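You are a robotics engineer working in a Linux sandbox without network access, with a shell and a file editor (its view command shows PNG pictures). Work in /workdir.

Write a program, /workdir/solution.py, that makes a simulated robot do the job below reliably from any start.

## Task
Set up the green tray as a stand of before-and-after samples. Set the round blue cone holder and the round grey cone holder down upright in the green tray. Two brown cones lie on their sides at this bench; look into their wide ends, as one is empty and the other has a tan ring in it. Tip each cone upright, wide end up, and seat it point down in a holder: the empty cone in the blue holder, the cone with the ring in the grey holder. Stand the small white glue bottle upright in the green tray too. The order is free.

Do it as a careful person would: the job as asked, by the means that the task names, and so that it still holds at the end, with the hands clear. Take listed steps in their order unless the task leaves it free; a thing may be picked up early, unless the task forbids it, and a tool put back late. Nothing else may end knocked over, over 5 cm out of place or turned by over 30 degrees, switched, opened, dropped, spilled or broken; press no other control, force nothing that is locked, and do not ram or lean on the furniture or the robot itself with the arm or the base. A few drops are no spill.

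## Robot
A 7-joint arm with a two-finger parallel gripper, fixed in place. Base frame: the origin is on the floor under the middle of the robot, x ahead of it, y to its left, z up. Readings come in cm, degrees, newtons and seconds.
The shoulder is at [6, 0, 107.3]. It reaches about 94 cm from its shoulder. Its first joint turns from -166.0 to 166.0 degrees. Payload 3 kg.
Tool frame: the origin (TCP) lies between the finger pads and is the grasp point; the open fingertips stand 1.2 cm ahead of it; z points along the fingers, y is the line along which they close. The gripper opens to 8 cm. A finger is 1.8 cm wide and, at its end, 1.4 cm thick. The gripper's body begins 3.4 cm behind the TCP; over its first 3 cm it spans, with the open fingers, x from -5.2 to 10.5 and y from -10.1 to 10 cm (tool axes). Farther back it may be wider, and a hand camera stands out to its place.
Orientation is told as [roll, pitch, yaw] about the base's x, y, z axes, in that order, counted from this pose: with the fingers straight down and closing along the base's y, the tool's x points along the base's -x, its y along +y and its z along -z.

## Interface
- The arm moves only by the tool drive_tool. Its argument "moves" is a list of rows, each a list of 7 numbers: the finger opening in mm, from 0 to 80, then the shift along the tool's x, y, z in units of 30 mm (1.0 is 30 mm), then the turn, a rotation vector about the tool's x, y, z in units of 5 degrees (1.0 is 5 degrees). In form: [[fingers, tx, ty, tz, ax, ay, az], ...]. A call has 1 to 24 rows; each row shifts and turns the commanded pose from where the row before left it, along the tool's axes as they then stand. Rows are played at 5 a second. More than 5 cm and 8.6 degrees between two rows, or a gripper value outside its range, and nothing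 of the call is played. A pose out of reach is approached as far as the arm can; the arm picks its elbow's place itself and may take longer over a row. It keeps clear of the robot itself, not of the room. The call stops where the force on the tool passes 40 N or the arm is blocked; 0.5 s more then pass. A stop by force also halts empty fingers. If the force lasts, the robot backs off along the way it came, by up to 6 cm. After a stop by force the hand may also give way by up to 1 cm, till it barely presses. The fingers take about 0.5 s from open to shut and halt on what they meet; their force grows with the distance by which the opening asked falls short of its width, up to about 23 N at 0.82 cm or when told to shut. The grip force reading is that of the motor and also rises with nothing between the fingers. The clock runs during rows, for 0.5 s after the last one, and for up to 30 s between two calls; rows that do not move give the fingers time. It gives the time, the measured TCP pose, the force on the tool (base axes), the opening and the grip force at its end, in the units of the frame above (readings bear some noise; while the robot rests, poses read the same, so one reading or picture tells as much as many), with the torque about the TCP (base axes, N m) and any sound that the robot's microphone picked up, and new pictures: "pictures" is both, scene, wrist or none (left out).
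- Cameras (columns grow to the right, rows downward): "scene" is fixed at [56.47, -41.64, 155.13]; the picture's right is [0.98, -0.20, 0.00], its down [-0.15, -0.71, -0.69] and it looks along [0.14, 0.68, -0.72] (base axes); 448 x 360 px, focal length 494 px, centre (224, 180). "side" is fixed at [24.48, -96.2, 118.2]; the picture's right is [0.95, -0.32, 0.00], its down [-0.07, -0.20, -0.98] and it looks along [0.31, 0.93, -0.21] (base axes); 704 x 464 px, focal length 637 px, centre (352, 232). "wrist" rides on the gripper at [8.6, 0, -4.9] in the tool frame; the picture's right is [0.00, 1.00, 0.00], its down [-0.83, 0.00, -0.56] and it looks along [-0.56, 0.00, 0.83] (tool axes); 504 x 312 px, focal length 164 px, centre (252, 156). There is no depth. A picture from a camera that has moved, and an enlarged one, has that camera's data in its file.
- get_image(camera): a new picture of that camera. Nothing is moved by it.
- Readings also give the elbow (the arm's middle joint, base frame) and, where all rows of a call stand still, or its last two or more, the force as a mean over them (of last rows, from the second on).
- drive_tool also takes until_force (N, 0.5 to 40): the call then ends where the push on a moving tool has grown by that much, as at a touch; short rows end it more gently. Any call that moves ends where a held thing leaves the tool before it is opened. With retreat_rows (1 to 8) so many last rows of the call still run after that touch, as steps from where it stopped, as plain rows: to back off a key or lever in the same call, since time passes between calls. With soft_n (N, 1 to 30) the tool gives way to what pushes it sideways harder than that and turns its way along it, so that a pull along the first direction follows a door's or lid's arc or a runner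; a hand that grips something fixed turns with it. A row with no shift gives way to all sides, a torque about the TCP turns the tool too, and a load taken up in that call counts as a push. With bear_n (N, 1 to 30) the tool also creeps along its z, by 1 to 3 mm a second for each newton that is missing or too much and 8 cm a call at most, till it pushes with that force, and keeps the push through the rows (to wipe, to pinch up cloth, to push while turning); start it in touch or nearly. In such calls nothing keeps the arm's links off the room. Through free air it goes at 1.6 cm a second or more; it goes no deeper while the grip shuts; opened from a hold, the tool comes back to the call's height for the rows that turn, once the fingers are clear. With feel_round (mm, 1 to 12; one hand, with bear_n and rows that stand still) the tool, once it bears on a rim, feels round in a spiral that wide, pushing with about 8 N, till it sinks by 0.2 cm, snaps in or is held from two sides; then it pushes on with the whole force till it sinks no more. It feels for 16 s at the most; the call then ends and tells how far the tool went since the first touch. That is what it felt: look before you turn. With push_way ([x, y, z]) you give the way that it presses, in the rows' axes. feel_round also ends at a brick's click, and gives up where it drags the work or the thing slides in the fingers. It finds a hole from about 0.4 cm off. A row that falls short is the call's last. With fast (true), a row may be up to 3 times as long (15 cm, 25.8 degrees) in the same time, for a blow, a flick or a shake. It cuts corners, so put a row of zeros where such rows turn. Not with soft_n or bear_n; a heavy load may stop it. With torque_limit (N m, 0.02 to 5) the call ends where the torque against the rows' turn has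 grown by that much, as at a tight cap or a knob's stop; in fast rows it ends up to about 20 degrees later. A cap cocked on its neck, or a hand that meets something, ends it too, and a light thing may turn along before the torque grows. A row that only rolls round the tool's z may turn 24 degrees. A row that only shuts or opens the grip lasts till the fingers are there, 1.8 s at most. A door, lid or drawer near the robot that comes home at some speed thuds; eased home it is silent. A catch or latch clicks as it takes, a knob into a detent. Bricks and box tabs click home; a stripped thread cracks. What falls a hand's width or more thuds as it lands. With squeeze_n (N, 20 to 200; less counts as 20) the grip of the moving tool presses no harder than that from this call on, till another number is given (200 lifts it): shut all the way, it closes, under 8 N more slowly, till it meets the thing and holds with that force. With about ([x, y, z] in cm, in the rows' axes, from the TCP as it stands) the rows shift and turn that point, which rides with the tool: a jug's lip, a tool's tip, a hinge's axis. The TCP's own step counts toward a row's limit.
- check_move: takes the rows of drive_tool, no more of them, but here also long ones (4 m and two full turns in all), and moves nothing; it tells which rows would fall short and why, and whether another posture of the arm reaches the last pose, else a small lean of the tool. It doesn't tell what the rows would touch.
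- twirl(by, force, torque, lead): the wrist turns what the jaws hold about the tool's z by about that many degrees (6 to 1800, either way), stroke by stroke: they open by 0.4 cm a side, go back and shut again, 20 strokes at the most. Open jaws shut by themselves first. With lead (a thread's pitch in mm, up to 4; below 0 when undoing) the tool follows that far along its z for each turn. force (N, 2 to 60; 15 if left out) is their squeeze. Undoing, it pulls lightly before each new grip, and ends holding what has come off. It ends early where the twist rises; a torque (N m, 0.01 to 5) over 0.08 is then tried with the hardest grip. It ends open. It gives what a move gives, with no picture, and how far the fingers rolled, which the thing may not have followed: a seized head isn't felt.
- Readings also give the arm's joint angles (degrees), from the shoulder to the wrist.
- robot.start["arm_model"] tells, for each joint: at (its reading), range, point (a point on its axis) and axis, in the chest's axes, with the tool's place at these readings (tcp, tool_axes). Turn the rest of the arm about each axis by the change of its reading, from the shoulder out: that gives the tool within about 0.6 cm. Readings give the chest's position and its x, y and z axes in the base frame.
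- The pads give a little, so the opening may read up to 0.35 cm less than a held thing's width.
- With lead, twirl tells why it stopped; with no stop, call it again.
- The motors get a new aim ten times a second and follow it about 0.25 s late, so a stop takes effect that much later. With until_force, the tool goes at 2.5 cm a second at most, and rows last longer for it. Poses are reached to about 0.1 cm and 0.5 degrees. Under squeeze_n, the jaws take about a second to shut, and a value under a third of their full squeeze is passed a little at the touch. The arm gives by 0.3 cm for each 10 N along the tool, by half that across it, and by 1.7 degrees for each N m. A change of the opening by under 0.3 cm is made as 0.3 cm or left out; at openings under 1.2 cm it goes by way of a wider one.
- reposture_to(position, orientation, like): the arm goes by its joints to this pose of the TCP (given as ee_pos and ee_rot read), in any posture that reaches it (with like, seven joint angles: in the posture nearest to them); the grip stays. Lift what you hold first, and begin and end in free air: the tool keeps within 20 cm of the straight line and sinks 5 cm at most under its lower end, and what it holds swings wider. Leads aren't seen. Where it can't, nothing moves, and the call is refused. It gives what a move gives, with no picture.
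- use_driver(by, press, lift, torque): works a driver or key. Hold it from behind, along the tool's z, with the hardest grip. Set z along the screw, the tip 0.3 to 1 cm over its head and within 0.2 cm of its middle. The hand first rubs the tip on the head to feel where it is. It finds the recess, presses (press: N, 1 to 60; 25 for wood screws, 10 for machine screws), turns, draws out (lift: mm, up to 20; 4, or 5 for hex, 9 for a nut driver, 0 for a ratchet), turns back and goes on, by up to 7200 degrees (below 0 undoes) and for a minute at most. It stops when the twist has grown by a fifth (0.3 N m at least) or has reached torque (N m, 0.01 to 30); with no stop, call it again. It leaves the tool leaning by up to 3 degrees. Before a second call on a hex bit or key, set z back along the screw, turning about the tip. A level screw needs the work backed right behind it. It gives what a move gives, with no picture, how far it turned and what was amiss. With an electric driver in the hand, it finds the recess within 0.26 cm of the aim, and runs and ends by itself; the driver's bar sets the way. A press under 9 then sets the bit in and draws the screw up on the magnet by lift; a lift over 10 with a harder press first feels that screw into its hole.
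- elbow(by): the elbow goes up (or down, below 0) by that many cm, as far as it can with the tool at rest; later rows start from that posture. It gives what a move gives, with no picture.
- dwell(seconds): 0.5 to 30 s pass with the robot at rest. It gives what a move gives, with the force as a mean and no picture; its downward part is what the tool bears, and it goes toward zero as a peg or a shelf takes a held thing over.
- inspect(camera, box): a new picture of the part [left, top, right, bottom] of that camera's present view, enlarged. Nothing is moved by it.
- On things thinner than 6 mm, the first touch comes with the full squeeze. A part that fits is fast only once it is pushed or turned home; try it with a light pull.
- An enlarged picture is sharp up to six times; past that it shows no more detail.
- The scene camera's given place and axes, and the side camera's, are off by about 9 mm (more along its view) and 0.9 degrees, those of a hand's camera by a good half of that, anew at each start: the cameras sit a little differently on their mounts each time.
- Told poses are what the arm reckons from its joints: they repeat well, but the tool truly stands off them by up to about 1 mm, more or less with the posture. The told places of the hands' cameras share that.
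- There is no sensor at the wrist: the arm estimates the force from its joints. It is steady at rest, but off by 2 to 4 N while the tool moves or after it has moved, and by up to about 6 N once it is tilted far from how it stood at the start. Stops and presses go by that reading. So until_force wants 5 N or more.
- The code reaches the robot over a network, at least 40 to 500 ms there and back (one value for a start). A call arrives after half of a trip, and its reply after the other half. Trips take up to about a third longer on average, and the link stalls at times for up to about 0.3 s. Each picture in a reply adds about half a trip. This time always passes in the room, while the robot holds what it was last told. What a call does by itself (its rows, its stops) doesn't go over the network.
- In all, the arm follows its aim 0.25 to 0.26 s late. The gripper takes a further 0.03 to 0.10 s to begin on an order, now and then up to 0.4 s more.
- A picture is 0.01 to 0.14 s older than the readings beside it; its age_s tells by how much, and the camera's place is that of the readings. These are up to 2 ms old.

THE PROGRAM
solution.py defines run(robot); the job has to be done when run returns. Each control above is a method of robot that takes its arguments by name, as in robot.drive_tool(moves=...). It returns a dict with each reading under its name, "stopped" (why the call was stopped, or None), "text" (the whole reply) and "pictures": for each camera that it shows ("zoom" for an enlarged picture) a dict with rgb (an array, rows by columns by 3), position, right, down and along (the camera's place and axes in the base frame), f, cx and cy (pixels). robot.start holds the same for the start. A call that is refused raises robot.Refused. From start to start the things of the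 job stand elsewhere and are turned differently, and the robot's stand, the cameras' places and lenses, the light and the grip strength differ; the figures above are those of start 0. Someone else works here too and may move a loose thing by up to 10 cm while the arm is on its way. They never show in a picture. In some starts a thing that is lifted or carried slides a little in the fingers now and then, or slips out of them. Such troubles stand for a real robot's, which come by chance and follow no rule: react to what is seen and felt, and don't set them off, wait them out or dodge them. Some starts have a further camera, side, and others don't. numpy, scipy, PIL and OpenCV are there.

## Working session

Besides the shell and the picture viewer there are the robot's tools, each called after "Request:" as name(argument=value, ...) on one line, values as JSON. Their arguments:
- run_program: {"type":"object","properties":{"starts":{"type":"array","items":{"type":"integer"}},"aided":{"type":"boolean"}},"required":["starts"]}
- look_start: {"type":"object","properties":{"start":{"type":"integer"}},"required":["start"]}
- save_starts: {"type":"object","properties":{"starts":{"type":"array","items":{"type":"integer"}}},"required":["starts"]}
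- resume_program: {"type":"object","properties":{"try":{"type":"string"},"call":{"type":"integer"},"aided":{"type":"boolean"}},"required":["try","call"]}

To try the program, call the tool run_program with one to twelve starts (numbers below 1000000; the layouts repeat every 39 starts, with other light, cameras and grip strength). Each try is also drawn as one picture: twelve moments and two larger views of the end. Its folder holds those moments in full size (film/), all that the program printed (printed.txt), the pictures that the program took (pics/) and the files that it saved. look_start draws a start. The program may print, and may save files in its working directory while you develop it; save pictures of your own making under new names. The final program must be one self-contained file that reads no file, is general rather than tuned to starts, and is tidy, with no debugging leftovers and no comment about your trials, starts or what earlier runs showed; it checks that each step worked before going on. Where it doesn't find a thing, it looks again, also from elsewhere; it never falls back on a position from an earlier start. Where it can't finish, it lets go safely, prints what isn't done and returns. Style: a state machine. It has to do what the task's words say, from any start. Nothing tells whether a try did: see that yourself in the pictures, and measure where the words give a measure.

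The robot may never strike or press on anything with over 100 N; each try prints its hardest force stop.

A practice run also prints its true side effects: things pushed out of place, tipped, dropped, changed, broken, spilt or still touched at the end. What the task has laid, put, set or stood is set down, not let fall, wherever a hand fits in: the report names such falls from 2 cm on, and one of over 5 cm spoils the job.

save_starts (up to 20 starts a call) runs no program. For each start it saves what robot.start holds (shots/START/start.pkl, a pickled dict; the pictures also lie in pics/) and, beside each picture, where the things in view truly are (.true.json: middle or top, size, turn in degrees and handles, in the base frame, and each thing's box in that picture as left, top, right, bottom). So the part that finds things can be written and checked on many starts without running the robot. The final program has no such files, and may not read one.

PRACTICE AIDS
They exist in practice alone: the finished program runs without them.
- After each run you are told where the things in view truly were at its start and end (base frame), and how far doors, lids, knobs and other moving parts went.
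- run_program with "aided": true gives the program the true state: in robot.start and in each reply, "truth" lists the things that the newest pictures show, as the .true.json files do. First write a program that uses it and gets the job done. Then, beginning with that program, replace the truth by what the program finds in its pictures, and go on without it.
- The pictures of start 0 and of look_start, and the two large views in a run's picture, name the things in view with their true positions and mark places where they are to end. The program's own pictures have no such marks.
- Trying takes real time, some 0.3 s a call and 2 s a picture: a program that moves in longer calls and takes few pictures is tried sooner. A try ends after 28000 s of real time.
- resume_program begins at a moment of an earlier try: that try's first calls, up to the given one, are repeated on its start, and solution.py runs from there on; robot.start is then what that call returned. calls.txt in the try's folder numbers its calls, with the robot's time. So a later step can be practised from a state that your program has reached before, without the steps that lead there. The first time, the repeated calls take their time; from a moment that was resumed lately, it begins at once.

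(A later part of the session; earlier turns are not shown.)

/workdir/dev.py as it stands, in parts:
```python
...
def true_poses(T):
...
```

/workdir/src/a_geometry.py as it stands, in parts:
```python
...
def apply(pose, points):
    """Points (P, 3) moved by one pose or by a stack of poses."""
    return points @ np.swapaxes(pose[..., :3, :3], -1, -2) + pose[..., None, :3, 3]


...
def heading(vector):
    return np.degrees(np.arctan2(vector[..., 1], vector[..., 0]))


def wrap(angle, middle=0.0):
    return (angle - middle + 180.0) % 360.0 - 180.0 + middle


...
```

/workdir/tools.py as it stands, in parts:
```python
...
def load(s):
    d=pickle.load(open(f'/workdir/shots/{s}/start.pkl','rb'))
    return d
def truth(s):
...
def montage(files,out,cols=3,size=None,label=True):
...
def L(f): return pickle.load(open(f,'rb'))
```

```bash
cd /workdir; cat exp/base.py; cat exp/e4.py; ls runs runs/009_start53
```

```text
import numpy as np, pickle, json
from scipy.spatial.transform import Rotation as Rot
R0=np.diag([-1.,1,-1])
def rpy2R(r): return Rot.from_euler('xyz',r,degrees=True).as_matrix()@R0
def R2rpy(R): return Rot.from_matrix(R@R0).as_euler('xyz',degrees=True)
def unit(v): v=np.array(v,float); return v/np.linalg.norm(v)
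def frame(z,xh):
    z=unit(z); x=unit(np.array(xh,float)-z*np.dot(xh,z)); return np.column_stack([x,np.cross(z,x),z])
def tilted(az,tilt,spin=0):
    "tool z leans outward along az by tilt; spin=0 camera on the near/lower side"
    return Rot.from_euler('z',az,degrees=True).as_matrix()@Rot.from_euler('y',-tilt,degrees=True).as_matrix()@Rot.from_euler('z',spin,degrees=True).as_matrix()@R0
class A:
    def __init__(s,robot):
        s.r=robot; s.g=80; s.upd(robot.start); s.n=0
    def upd(s,o):
        s.o=o
        if 'ee_pos' in o: s.p=np.array(o['ee_pos'],float); s.R=rpy2R(o['ee_rot']); s.q=np.array(o['joint angles'])
        return o
    def rows(s,p,R,step=3.0,ang=7.0,p0=None,Ra=None):
        p0=s.p if p0 is None else p0; Ra=s.R if Ra is None else Ra
        rv=Rot.from_matrix(Ra.T@R).as_rotvec(); d=np.array(p)-p0
        n=int(max(1,np.ceil(np.linalg.norm(d)/step),np.ceil(np.degrees(np.linalg.norm(rv))/ang)))
        out=[]
        for i in range(n):
            Ri=Ra@Rot.from_rotvec(rv*i/n).as_matrix()
            out.append([s.g,*(Ri.T@d/n/3),*(np.degrees(rv)/n/5)])
        return [[float(x) for x in r] for r in out]
    def go(s,p,R=None,step=3.0,ang=7.0,**kw):
        R=s.R if R is None else R
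        rows=s.rows(p,R,step,ang)
        while rows:
            o=s.upd(s.r.drive_tool(moves=rows[:24],**kw)); rows=rows[24:]
            if o['stopped']: print('STOP',o['stopped']); break
        e=np.degrees(np.linalg.norm(Rot.from_matrix(s.R.T@R).as_rotvec()))
        print('go',np.round(p,1),'err',np.round(s.p-p,2),round(e,1),'q',s.q,'F',o['ft_force'],'open',o['opening'],'t',o['time_s'])
        return o
    def grip(s,g,**kw):
        s.g=g; o=s.upd(s.r.drive_tool(moves=[[g,0,0,0,0,0,0]]*2,**kw)); print('grip',g,o['opening'],o['grip_force'],o['ft_force'],o['stopped']); return o
    def save(s,name,pic,extra=None):
        pickle.dump(dict(pic=pic,p=s.p,R=s.R,q=s.q,extra=extra),open(name+'.pkl','wb'))
    def pic(s,cam,name=None):
        o=s.r.get_image(camera=cam); pic=o['pictures'][cam]
        if name: s.save(name,pic,o.get('truth'))
        return pic
    def zoom(s,cam,X,rad,name=None,pic=None):
        pic=pic or s.pic(cam)
        d=np.array(X)-pic['position']; z=d@pic['along']
        u=pic['cx']+pic['f']*(d@pic['right'])/z; v=pic['cy']+pic['f']*(d@pic['down'])/z; r=pic['f']*rad/z
        H,W=pic['rgb'].shape[:2]
        box=[int(max(0,u-r)),int(max(0,v-r)),int(min(W,u+r)),int(min(H,v+r))]
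        o=s.r.inspect(camera=cam,box=box); zp=o['pictures']['zoom']
        print('zoom',cam,box,{k:(v.shape if k=='rgb' else v) for k,v in zp.items()})
        if name: s.save(name,zp,o.get('truth'))
        return zp
def find(tr,name):
    for t in tr:
        if t['name']==name: return t
def things(robot):
    t=robot.start['truth']
    return t['things'] if isinstance(t,dict) else t
def coneframe(t,roll=0):
    c=np.array(t['centre'],float); ps=np.radians(t['yaw']-90); el=np.radians(90-t['tilt'])
    h=np.array([np.cos(ps),np.sin(ps),0]); a=h*np.cos(el)+np.array([0,0,np.sin(el)]); n=-h*np.sin(el)+np.array([0,0,np.cos(el)])
    n=Rot.from_rotvec(a*np.radians(roll)).apply(n)
    return c+4.95*a,a,n
def tr(a,name,cam='wrist'):
    o=a.r.get_image(camera=cam); t=[x for x in o['truth'] if x['name']==name]
    return t[0] if t else None
def rel(a,name,cam='scene'):
    t=tr(a,name,cam)
    if t is None: print('not seen',name); return
    print(name,t['centre'],t['yaw'],t['tilt'],'in tool',np.round(a.R.T@(np.array(t['centre'])-a.p),2)); return t
def zoomon(a,cam,X,rad):
    pic=a.r.start['pictures'][cam]; H,W=pic['rgb'].shape[:2]
    d=np.array(X)-pic['position']; z=d@pic['along']
    u=pic['cx']+pic['f']*(d@pic['right'])/z; v=pic['cy']+pic['f']*(d@pic['down'])/z; r=pic['f']*rad/z
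    return a.r.inspect(camera=cam,box=[int(max(0,u-W/H*r)),int(max(0,v-r)),int(min(W,u+W/H*r)),int(min(H,v+r))])
def run(robot):
    a=A(robot); T=things(robot)
    c=[t for t in T if t['name']=='green packing tray'][0]; c=np.array(c.get('top',c.get('centre')))
    az0=np.degrees(np.arctan2(c[1],c[0]-6))
    out={'start':robot.start,'views':[]}
    az=np.degrees(np.arctan2(a.p[1],a.p[0]-6))
    order=[az0,az0-19,az0-38]
    if abs(az-order[-1])<abs(az-order[0]): order=order[::-1]
    for k,z in enumerate(order):
        p=np.array([6+62*np.cos(np.radians(z)),62*np.sin(np.radians(z)),106.]); R=tilted(z,0)
        rows=a.rows(p,R,4.5,8)+[[80,0,0,0,0,0,0]]*2
        while rows: a.upd(robot.drive_tool(moves=rows[:24])); rows=rows[24:]
        o=robot.get_image(camera='wrist'); v=dict(p=a.p,R=a.R,full=o['pictures']['wrist'],truth=o['truth'],keys=list(o))
        o=robot.inspect(camera='wrist',box=[90,26,414,226]); v['zoom']=o['pictures']['zoom']; v['keys2']=list(o)
        out['views'].append(v)
    pickle.dump(out,open('data.pkl','wb'))
runs:
003_start17
004_start17
005_start37
006_start37
007_start39
007_start40
007_start41
007_start42
007_start43
007_start44
007_start45
007_start46
007_start47
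007_start48
007_start49
007_start50
008_start18
009_start53
009_start56
009_start61
009_start63
009_start64
009_start66
009_start68
009_start69
009_start70
009_start73
009_start78
009_start84

runs/009_start53:
calls.txt
data.pkl
film
film.png
pics
printed.txt
solution.py
```

```bash
cd /workdir; cat > v/m1.py <<'E'
import sys; sys.path.insert(0,'/workdir')
from dev import *
ims=[]
for s in (53,56,61,63):
    d=L(f'runs/009_start{s}/data.pkl')
    for v in d['views']: ims.append(v['full']['rgb'][:,:,::-1].copy())
montage(ims,'v/a.png',3)
ims=[]
for s in (53,56,61,63):
    d=L(f'runs/009_start{s}/data.pkl')
    for v in d['views']: ims.append(v['zoom']['rgb'][:,:,::-1].copy())
montage(ims,'v/b.png',3)
E
python v/m1.py
```

```text
(no output)
```

View /workdir/v/a.png

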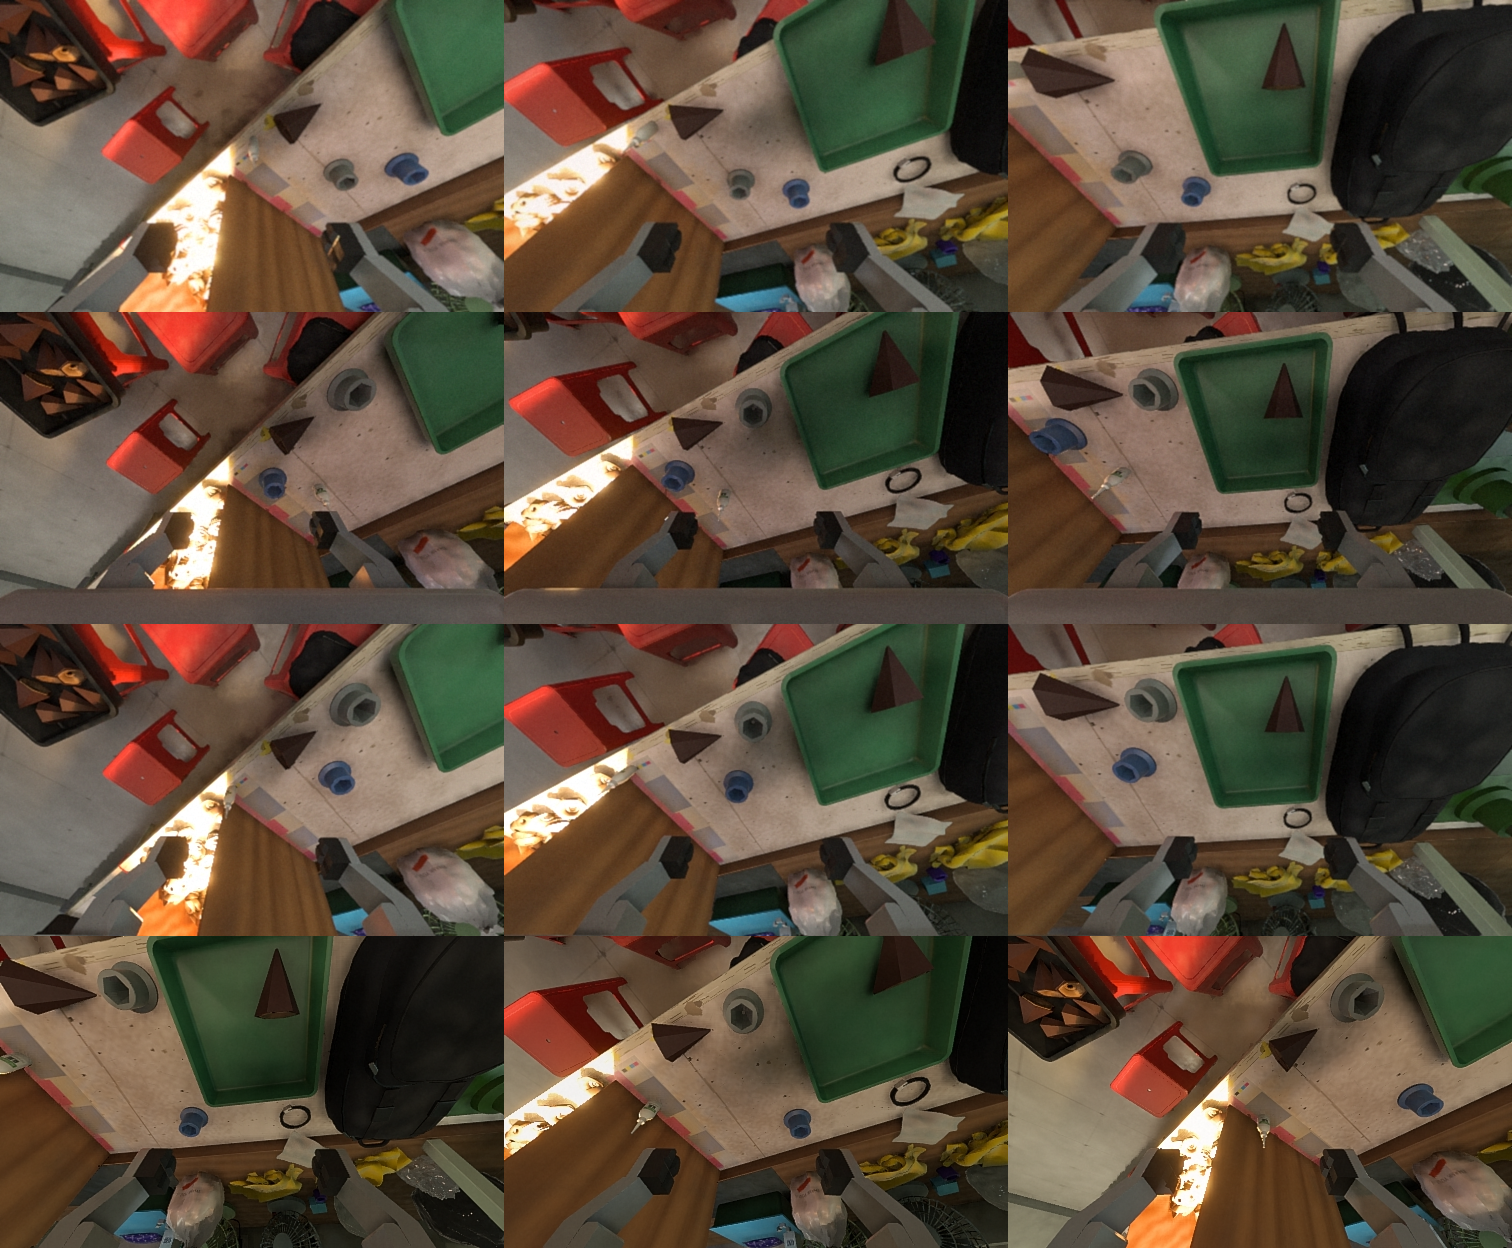

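View /workdir/v/b.png

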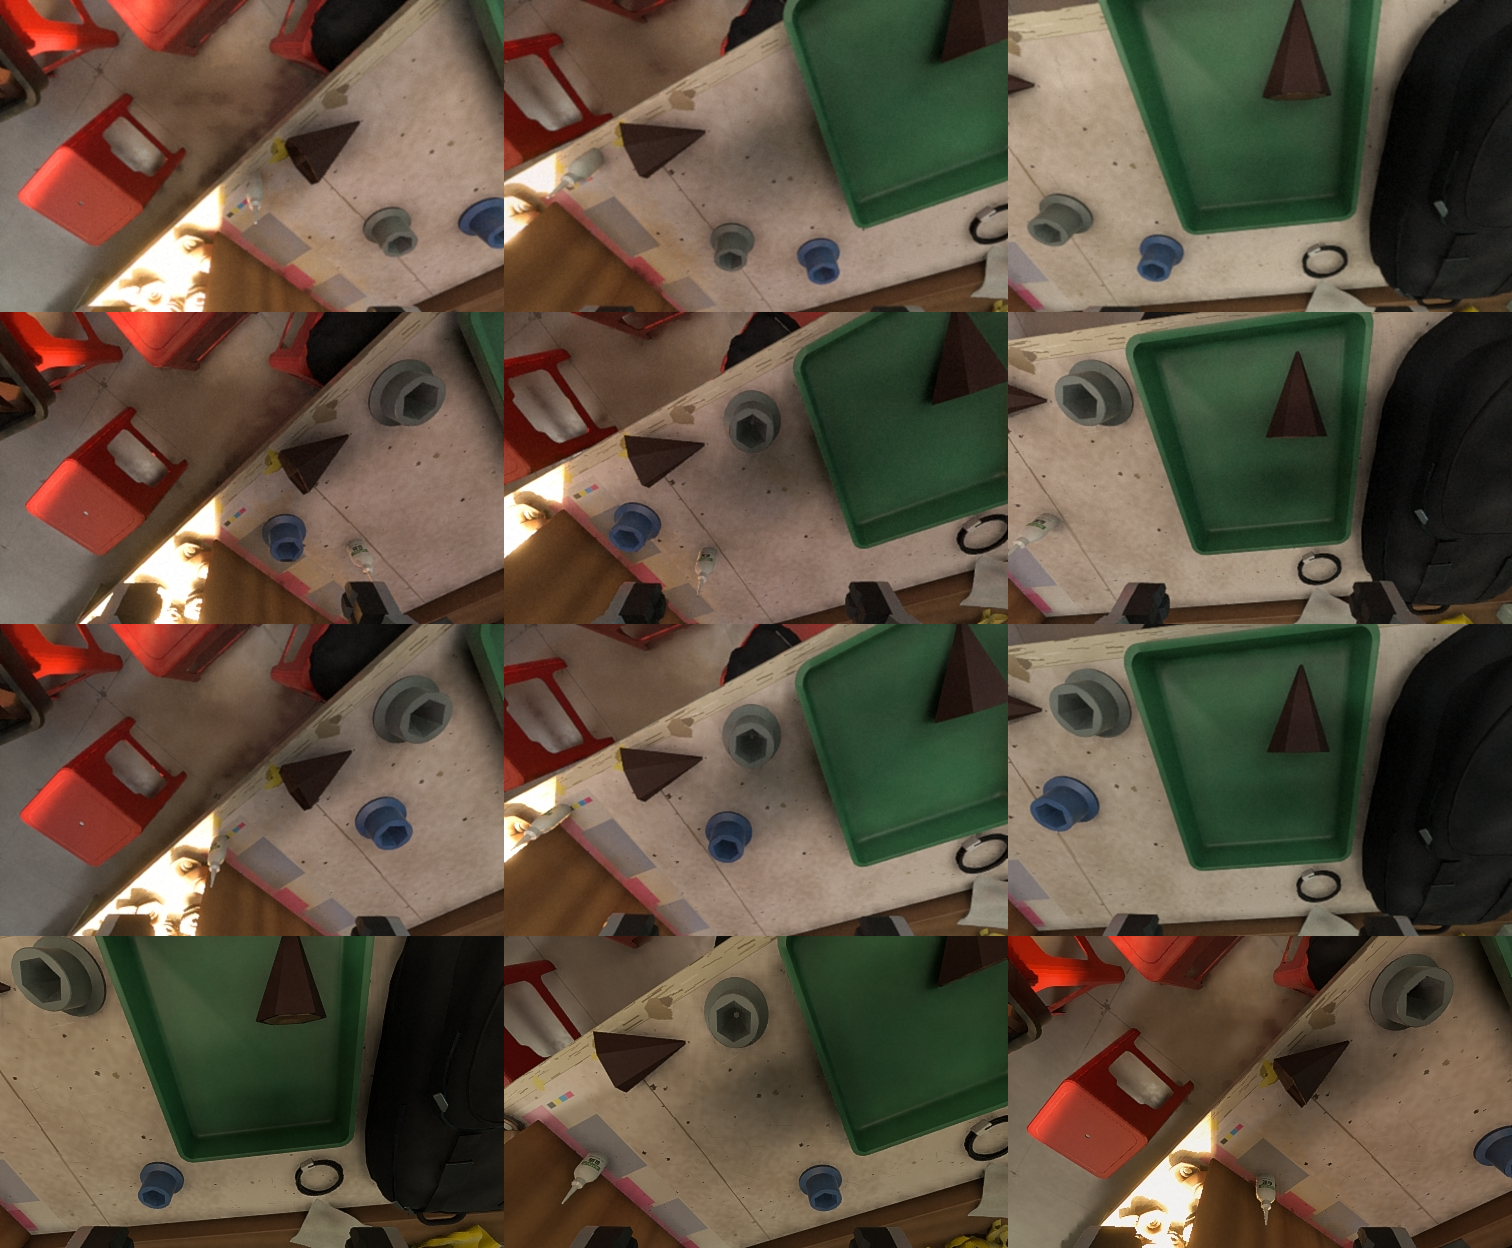

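View /workdir/start0/pics/000_scene.png

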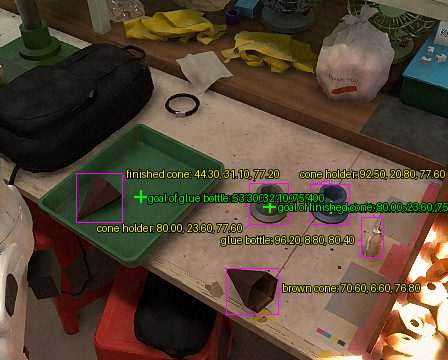

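```bash
cd /workdir; cat > v/t1.py <<'E'
import sys; sys.path.insert(0,'/workdir')
from dev import *
from tools import load, truth
np.set_printoptions(suppress=True,precision=2,linewidth=200)
for s in range(39):
    P=true_poses(truth(s)); o='%2d '%s
    for k in('tray','finis','brown','grey','blue','bottle'):
        if k not in P: o+=' %-6s ---        '%k; continue
        sh,p=P[k]; c=apply(p,sh.middle[None])[0]; d=c[:2]-[6,0]
        y=heading(p[:3,2]) if sh is CONE else heading(p[:3,0])
        o+=' %s r%4.1f a%4.0f y%4.0f|'%(k[:3],np.hypot(*d),heading(d),wrap(y-heading(d)))
    print(o)
m=load(0)['arm_model']
for k,v in m.items(): print(k,v)
E
python v/t1.py
```

```text
 0  tra r57.2 a  34 y -81| fin r49.3 a  39 y  -1| bro r64.9 a   6 y -66| gre r77.7 a  18 y  46| blu r89.0 a  14 y -58| bot r90.6 a   6 y 172|
 1  tra r71.3 a  84 y -84| fin r63.7 a  89 y  -4| bro r71.3 a  57 y -72| gre r66.7 a  66 y -66| blu r85.4 a  72 y 116| bot r90.8 a  61 y -87|
 2  tra r66.4 a  84 y -84| fin r58.7 a  88 y  -3| bro r67.2 a  54 y -69| gre r62.2 a  64 y -64| blu r81.4 a  68 y  30| bot r77.4 a  56 y -98|
 3  tra r62.4 a  37 y -82| fin r54.6 a  41 y  -1| bro r64.9 a   6 y -66| gre r57.8 a  17 y -49| blu r80.9 a  16 y-123| bot r88.3 a   7 y  74|
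 4  tra r62.4 a  37 y -82| fin r54.6 a  41 y  -1| bro r64.9 a   6 y -66| gre r72.0 a  19 y 130| blu r84.8 a  23 y -23| bot r90.2 a   5 y  23|
 5  tra r67.6 a  38 y -84| fin r59.9 a  42 y  -3| bro r73.0 a  11 y -71| gre r65.4 a  21 y -67| blu r89.5 a  14 y  81| bot r84.3 a   3 y  24|
 6  tra r70.0 a  80 y   4| fin r65.6 a  74 y  95| bro r67.2 a  54 y -69| gre r78.4 a  62 y  98| blu r87.0 a  55 y -45| bot r77.1 a  41 y -41|
 7  tra r66.4 a  84 y -84| fin r58.7 a  88 y  -3| bro r67.2 a  54 y -69| gre r62.2 a  64 y -64| blu r85.1 a  69 y 143| bot r88.2 a  48 y   9|
 8  tra r62.4 a  37 y -82| fin r54.6 a  41 y  -1| bro r64.9 a   6 y -66| gre r59.2 a  16 y -61| blu r91.2 a   9 y -36| bot r81.0 a  -1 y 149|
 9  tra r58.2 a  34 y-163| fin r61.9 a  42 y -86| bro r64.9 a   6 y -66| gre r72.0 a  16 y 135| blu r90.2 a   8 y  11| bot r71.1 a  -1 y -58|
10  tra r72.6 a  85 y  95| fin r80.5 a  82 y-177| bro r71.3 a  57 y -72| gre r66.7 a  66 y -66| blu r81.0 a  63 y  17| bot r88.1 a  55 y 132|
11  tra r66.4 a  84 y -84| fin r58.7 a  88 y  -3| bro r67.2 a  54 y -69| gre r65.2 a  66 y -67| blu r77.7 a  70 y  62| bot r90.1 a  56 y 157|
12  tra r66.4 a  84 y -84| fin r58.7 a  88 y  -3| bro r67.2 a  54 y -69| gre r62.2 a  64 y -64| blu r84.4 a  56 y-130| bot r74.2 a  45 y -30|
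13  tra r66.4 a  84 y -84| fin r58.7 a  88 y  -3| bro r67.2 a  54 y -69| gre r77.1 a  67 y  19| blu r87.7 a  60 y  21| bot r79.8 a  50 y  70|
14  tra r63.3 a  83 y -83| fin r55.6 a  88 y  -3| bro r67.2 a  54 y -69| gre r85.6 a  61 y  62| blu r89.8 a  72 y   4| bot r73.1 a  46 y   2|
15  tra r62.4 a  37 y -82| fin r54.6 a  41 y  -1| bro r64.9 a   6 y -66| gre r59.2 a  16 y -61| blu r91.0 a   8 y-112| bot r78.8 a  -1 y  54|
16  tra r66.4 a  84 y -84| fin r58.7 a  88 y  -3| bro r67.2 a  54 y -69| gre r85.4 a  69 y-119| blu r88.6 a  53 y  37| bot r79.7 a  50 y 127|
17  tra r66.4 a  84 y -84| fin r58.7 a  88 y  -3| bro r67.2 a  54 y -69| gre r62.2 a  64 y -64| blu r82.0 a  50 y -31| bot r86.8 a  59 y -80|
18  tra r66.4 a  84 y -84| fin r58.7 a  88 y  -3| bro r67.2 a  54 y -69| gre r62.2 a  64 y -64| blu r90.3 a  72 y -87| bot r76.6 a  49 y -54|
19  tra r71.3 a  84 y -84| fin r63.7 a  89 y  -4| bro r71.3 a  57 y -72| gre r66.7 a  66 y -66| blu r83.9 a  61 y-149| bot r88.7 a  54 y 145|
20  tra r66.4 a  84 y -84| fin r58.7 a  88 y  -3| bro r67.2 a  54 y -69| gre r62.2 a  64 y -64| blu r82.2 a  65 y  57| bot r89.1 a  54 y  57|
21  tra r71.3 a  84 y -84| fin r63.7 a  89 y  -4| bro r71.3 a  57 y -72| gre r66.7 a  66 y -66| blu r85.0 a  68 y -87| bot r86.3 a  60 y-113|
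22  tra r66.4 a  84 y -84| fin r58.7 a  88 y  -3| bro r67.2 a  54 y -69| gre r62.2 a  64 y -64| blu r78.3 a  62 y-104| bot r80.7 a  42 y -42|
23  tra r62.4 a  37 y -82| fin r54.6 a  41 y  -1| bro r64.9 a   6 y -66| gre r78.2 a  23 y -61| blu r90.9 a  17 y -78| bot r84.1 a   5 y-117|
24  tra r62.3 a  37 y -82| fin r54.6 a  42 y  -2| bro r64.9 a   6 y -66| gre r59.2 a  16 y -61| blu r88.8 a  26 y 125| bot r86.5 a  -0 y-104|
25  tra r66.4 a  84 y -84| fin r58.7 a  88 y  -3| bro r67.2 a  54 y -69| gre r62.2 a  64 y -64| blu r78.4 a  60 y  55| bot r86.0 a  46 y  40|
26  tra r67.3 a  38 y -83| fin r59.6 a  42 y  -2| bro r69.0 a   9 y -69| gre r63.7 a  18 y -63| blu r88.6 a  16 y 110| bot r85.5 a   6 y 169|
27  tra r58.9 a  37 y  99| fin r67.1 a  33 y-172| bro r64.9 a   6 y -66| gre r59.2 a  16 y -61| blu r83.0 a  33 y  -6| bot r77.2 a  -5 y  84|
28  tra r66.4 a  84 y -84| fin r58.7 a  88 y  -3| bro r67.2 a  54 y -69| gre r65.5 a  65 y  26| blu r80.3 a  64 y -33| bot r81.9 a  52 y -36|
29  tra r71.3 a  84 y -84| fin r63.7 a  89 y  -4| bro r71.3 a  57 y -72| gre r66.7 a  66 y -66| blu r90.7 a  71 y -28| bot r86.8 a  60 y 142|
30  tra r63.6 a  37 y -84| fin r55.9 a  42 y  -4| bro r64.9 a   6 y -66| gre r72.0 a  19 y 117| blu r87.9 a  11 y -10| bot r74.3 a  -3 y  58|
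31  tra r62.3 a  37 y -82| fin r54.6 a  42 y  -2| bro r64.9 a   6 y -66| gre r59.2 a  16 y -61| blu r90.5 a  23 y  60| bot r93.6 a   4 y -54|
32  tra r66.4 a  84 y -84| fin r58.7 a  88 y  -3| bro r67.2 a  54 y -69| gre r62.2 a  64 y -64| blu r85.0 a  66 y 172| bot r84.8 a  57 y 146|
33  tra r66.4 a  84 y -84| fin r58.7 a  88 y  -3| bro r67.2 a  54 y -69| gre r62.2 a  64 y -64| blu r86.7 a  66 y -76| bot r76.9 a  50 y -20|
34  tra r66.4 a  84 y -84| fin r58.7 a  88 y  -3| bro r67.2 a  54 y -69| gre r62.2 a  64 y -64| blu r81.4 a  56 y -59| bot r75.3 a  43 y-113|
35  tra r62.3 a  37 y -82| fin r54.6 a  42 y  -2| bro r64.9 a   6 y -66| gre r57.9 a  16 y  28| blu r89.7 a  10 y-146| bot r86.9 a   1 y 168|
36  tra r66.4 a  84 y -84| fin r58.7 a  88 y  -3| bro r67.2 a  54 y -69| gre r62.2 a  64 y -64| blu r91.0 a  72 y 178| bot r86.1 a  53 y -69|
37  tra r66.4 a  84 y -84| fin r58.7 a  88 y  -3| bro r67.2 a  54 y -69| gre r62.2 a  64 y -64| blu r81.4 a  67 y-113| bot r89.7 a  52 y 168|
38  tra r66.4 a  84 y -84| fin r58.7 a  88 y  -3| bro r67.2 a  54 y -69| gre r62.2 a  64 y -64| blu r90.9 a  62 y  11| bot r83.7 a  48 y  22|
at [-15.98, -31.26, -1.18, 149.26, -0.61, 61.96, -16.63]
range [[-164.0, 164.0], [-99.0, 99.0], [-164.0, 164.0], [6.0, 174.0], [-164.0, 164.0], [-33.0, 179.0], [-209.0, 119.0]]
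point [[6.0, 0.0, 0.0], [6.0, 0.0, 0.0], [-9.77, 4.51, 27.01], [-3.03, 2.41, 31.29], [33.13, -8.51, 20.55], [33.13, -8.51, 20.55], [41.57, -11.03, 9.85]]
axis [[0.0, 0.0, 1.0], [0.2752, 0.9614, 0.0], [-0.4989, 0.1428, 0.8548], [0.292, 0.9564, 0.0107], [0.8459, -0.2531, -0.4695], [0.2872, 0.9579, 0.0012], [0.0009, 0.001, -1.0]]
slides [False, False, False, False, False, False, False]
tcp [41.58, -11.02, -0.15]
tool_axes [[-1.0, 0.0011, -0.0009], [0.0011, 1.0, 0.001], [0.0009, 0.001, -1.0]]
```

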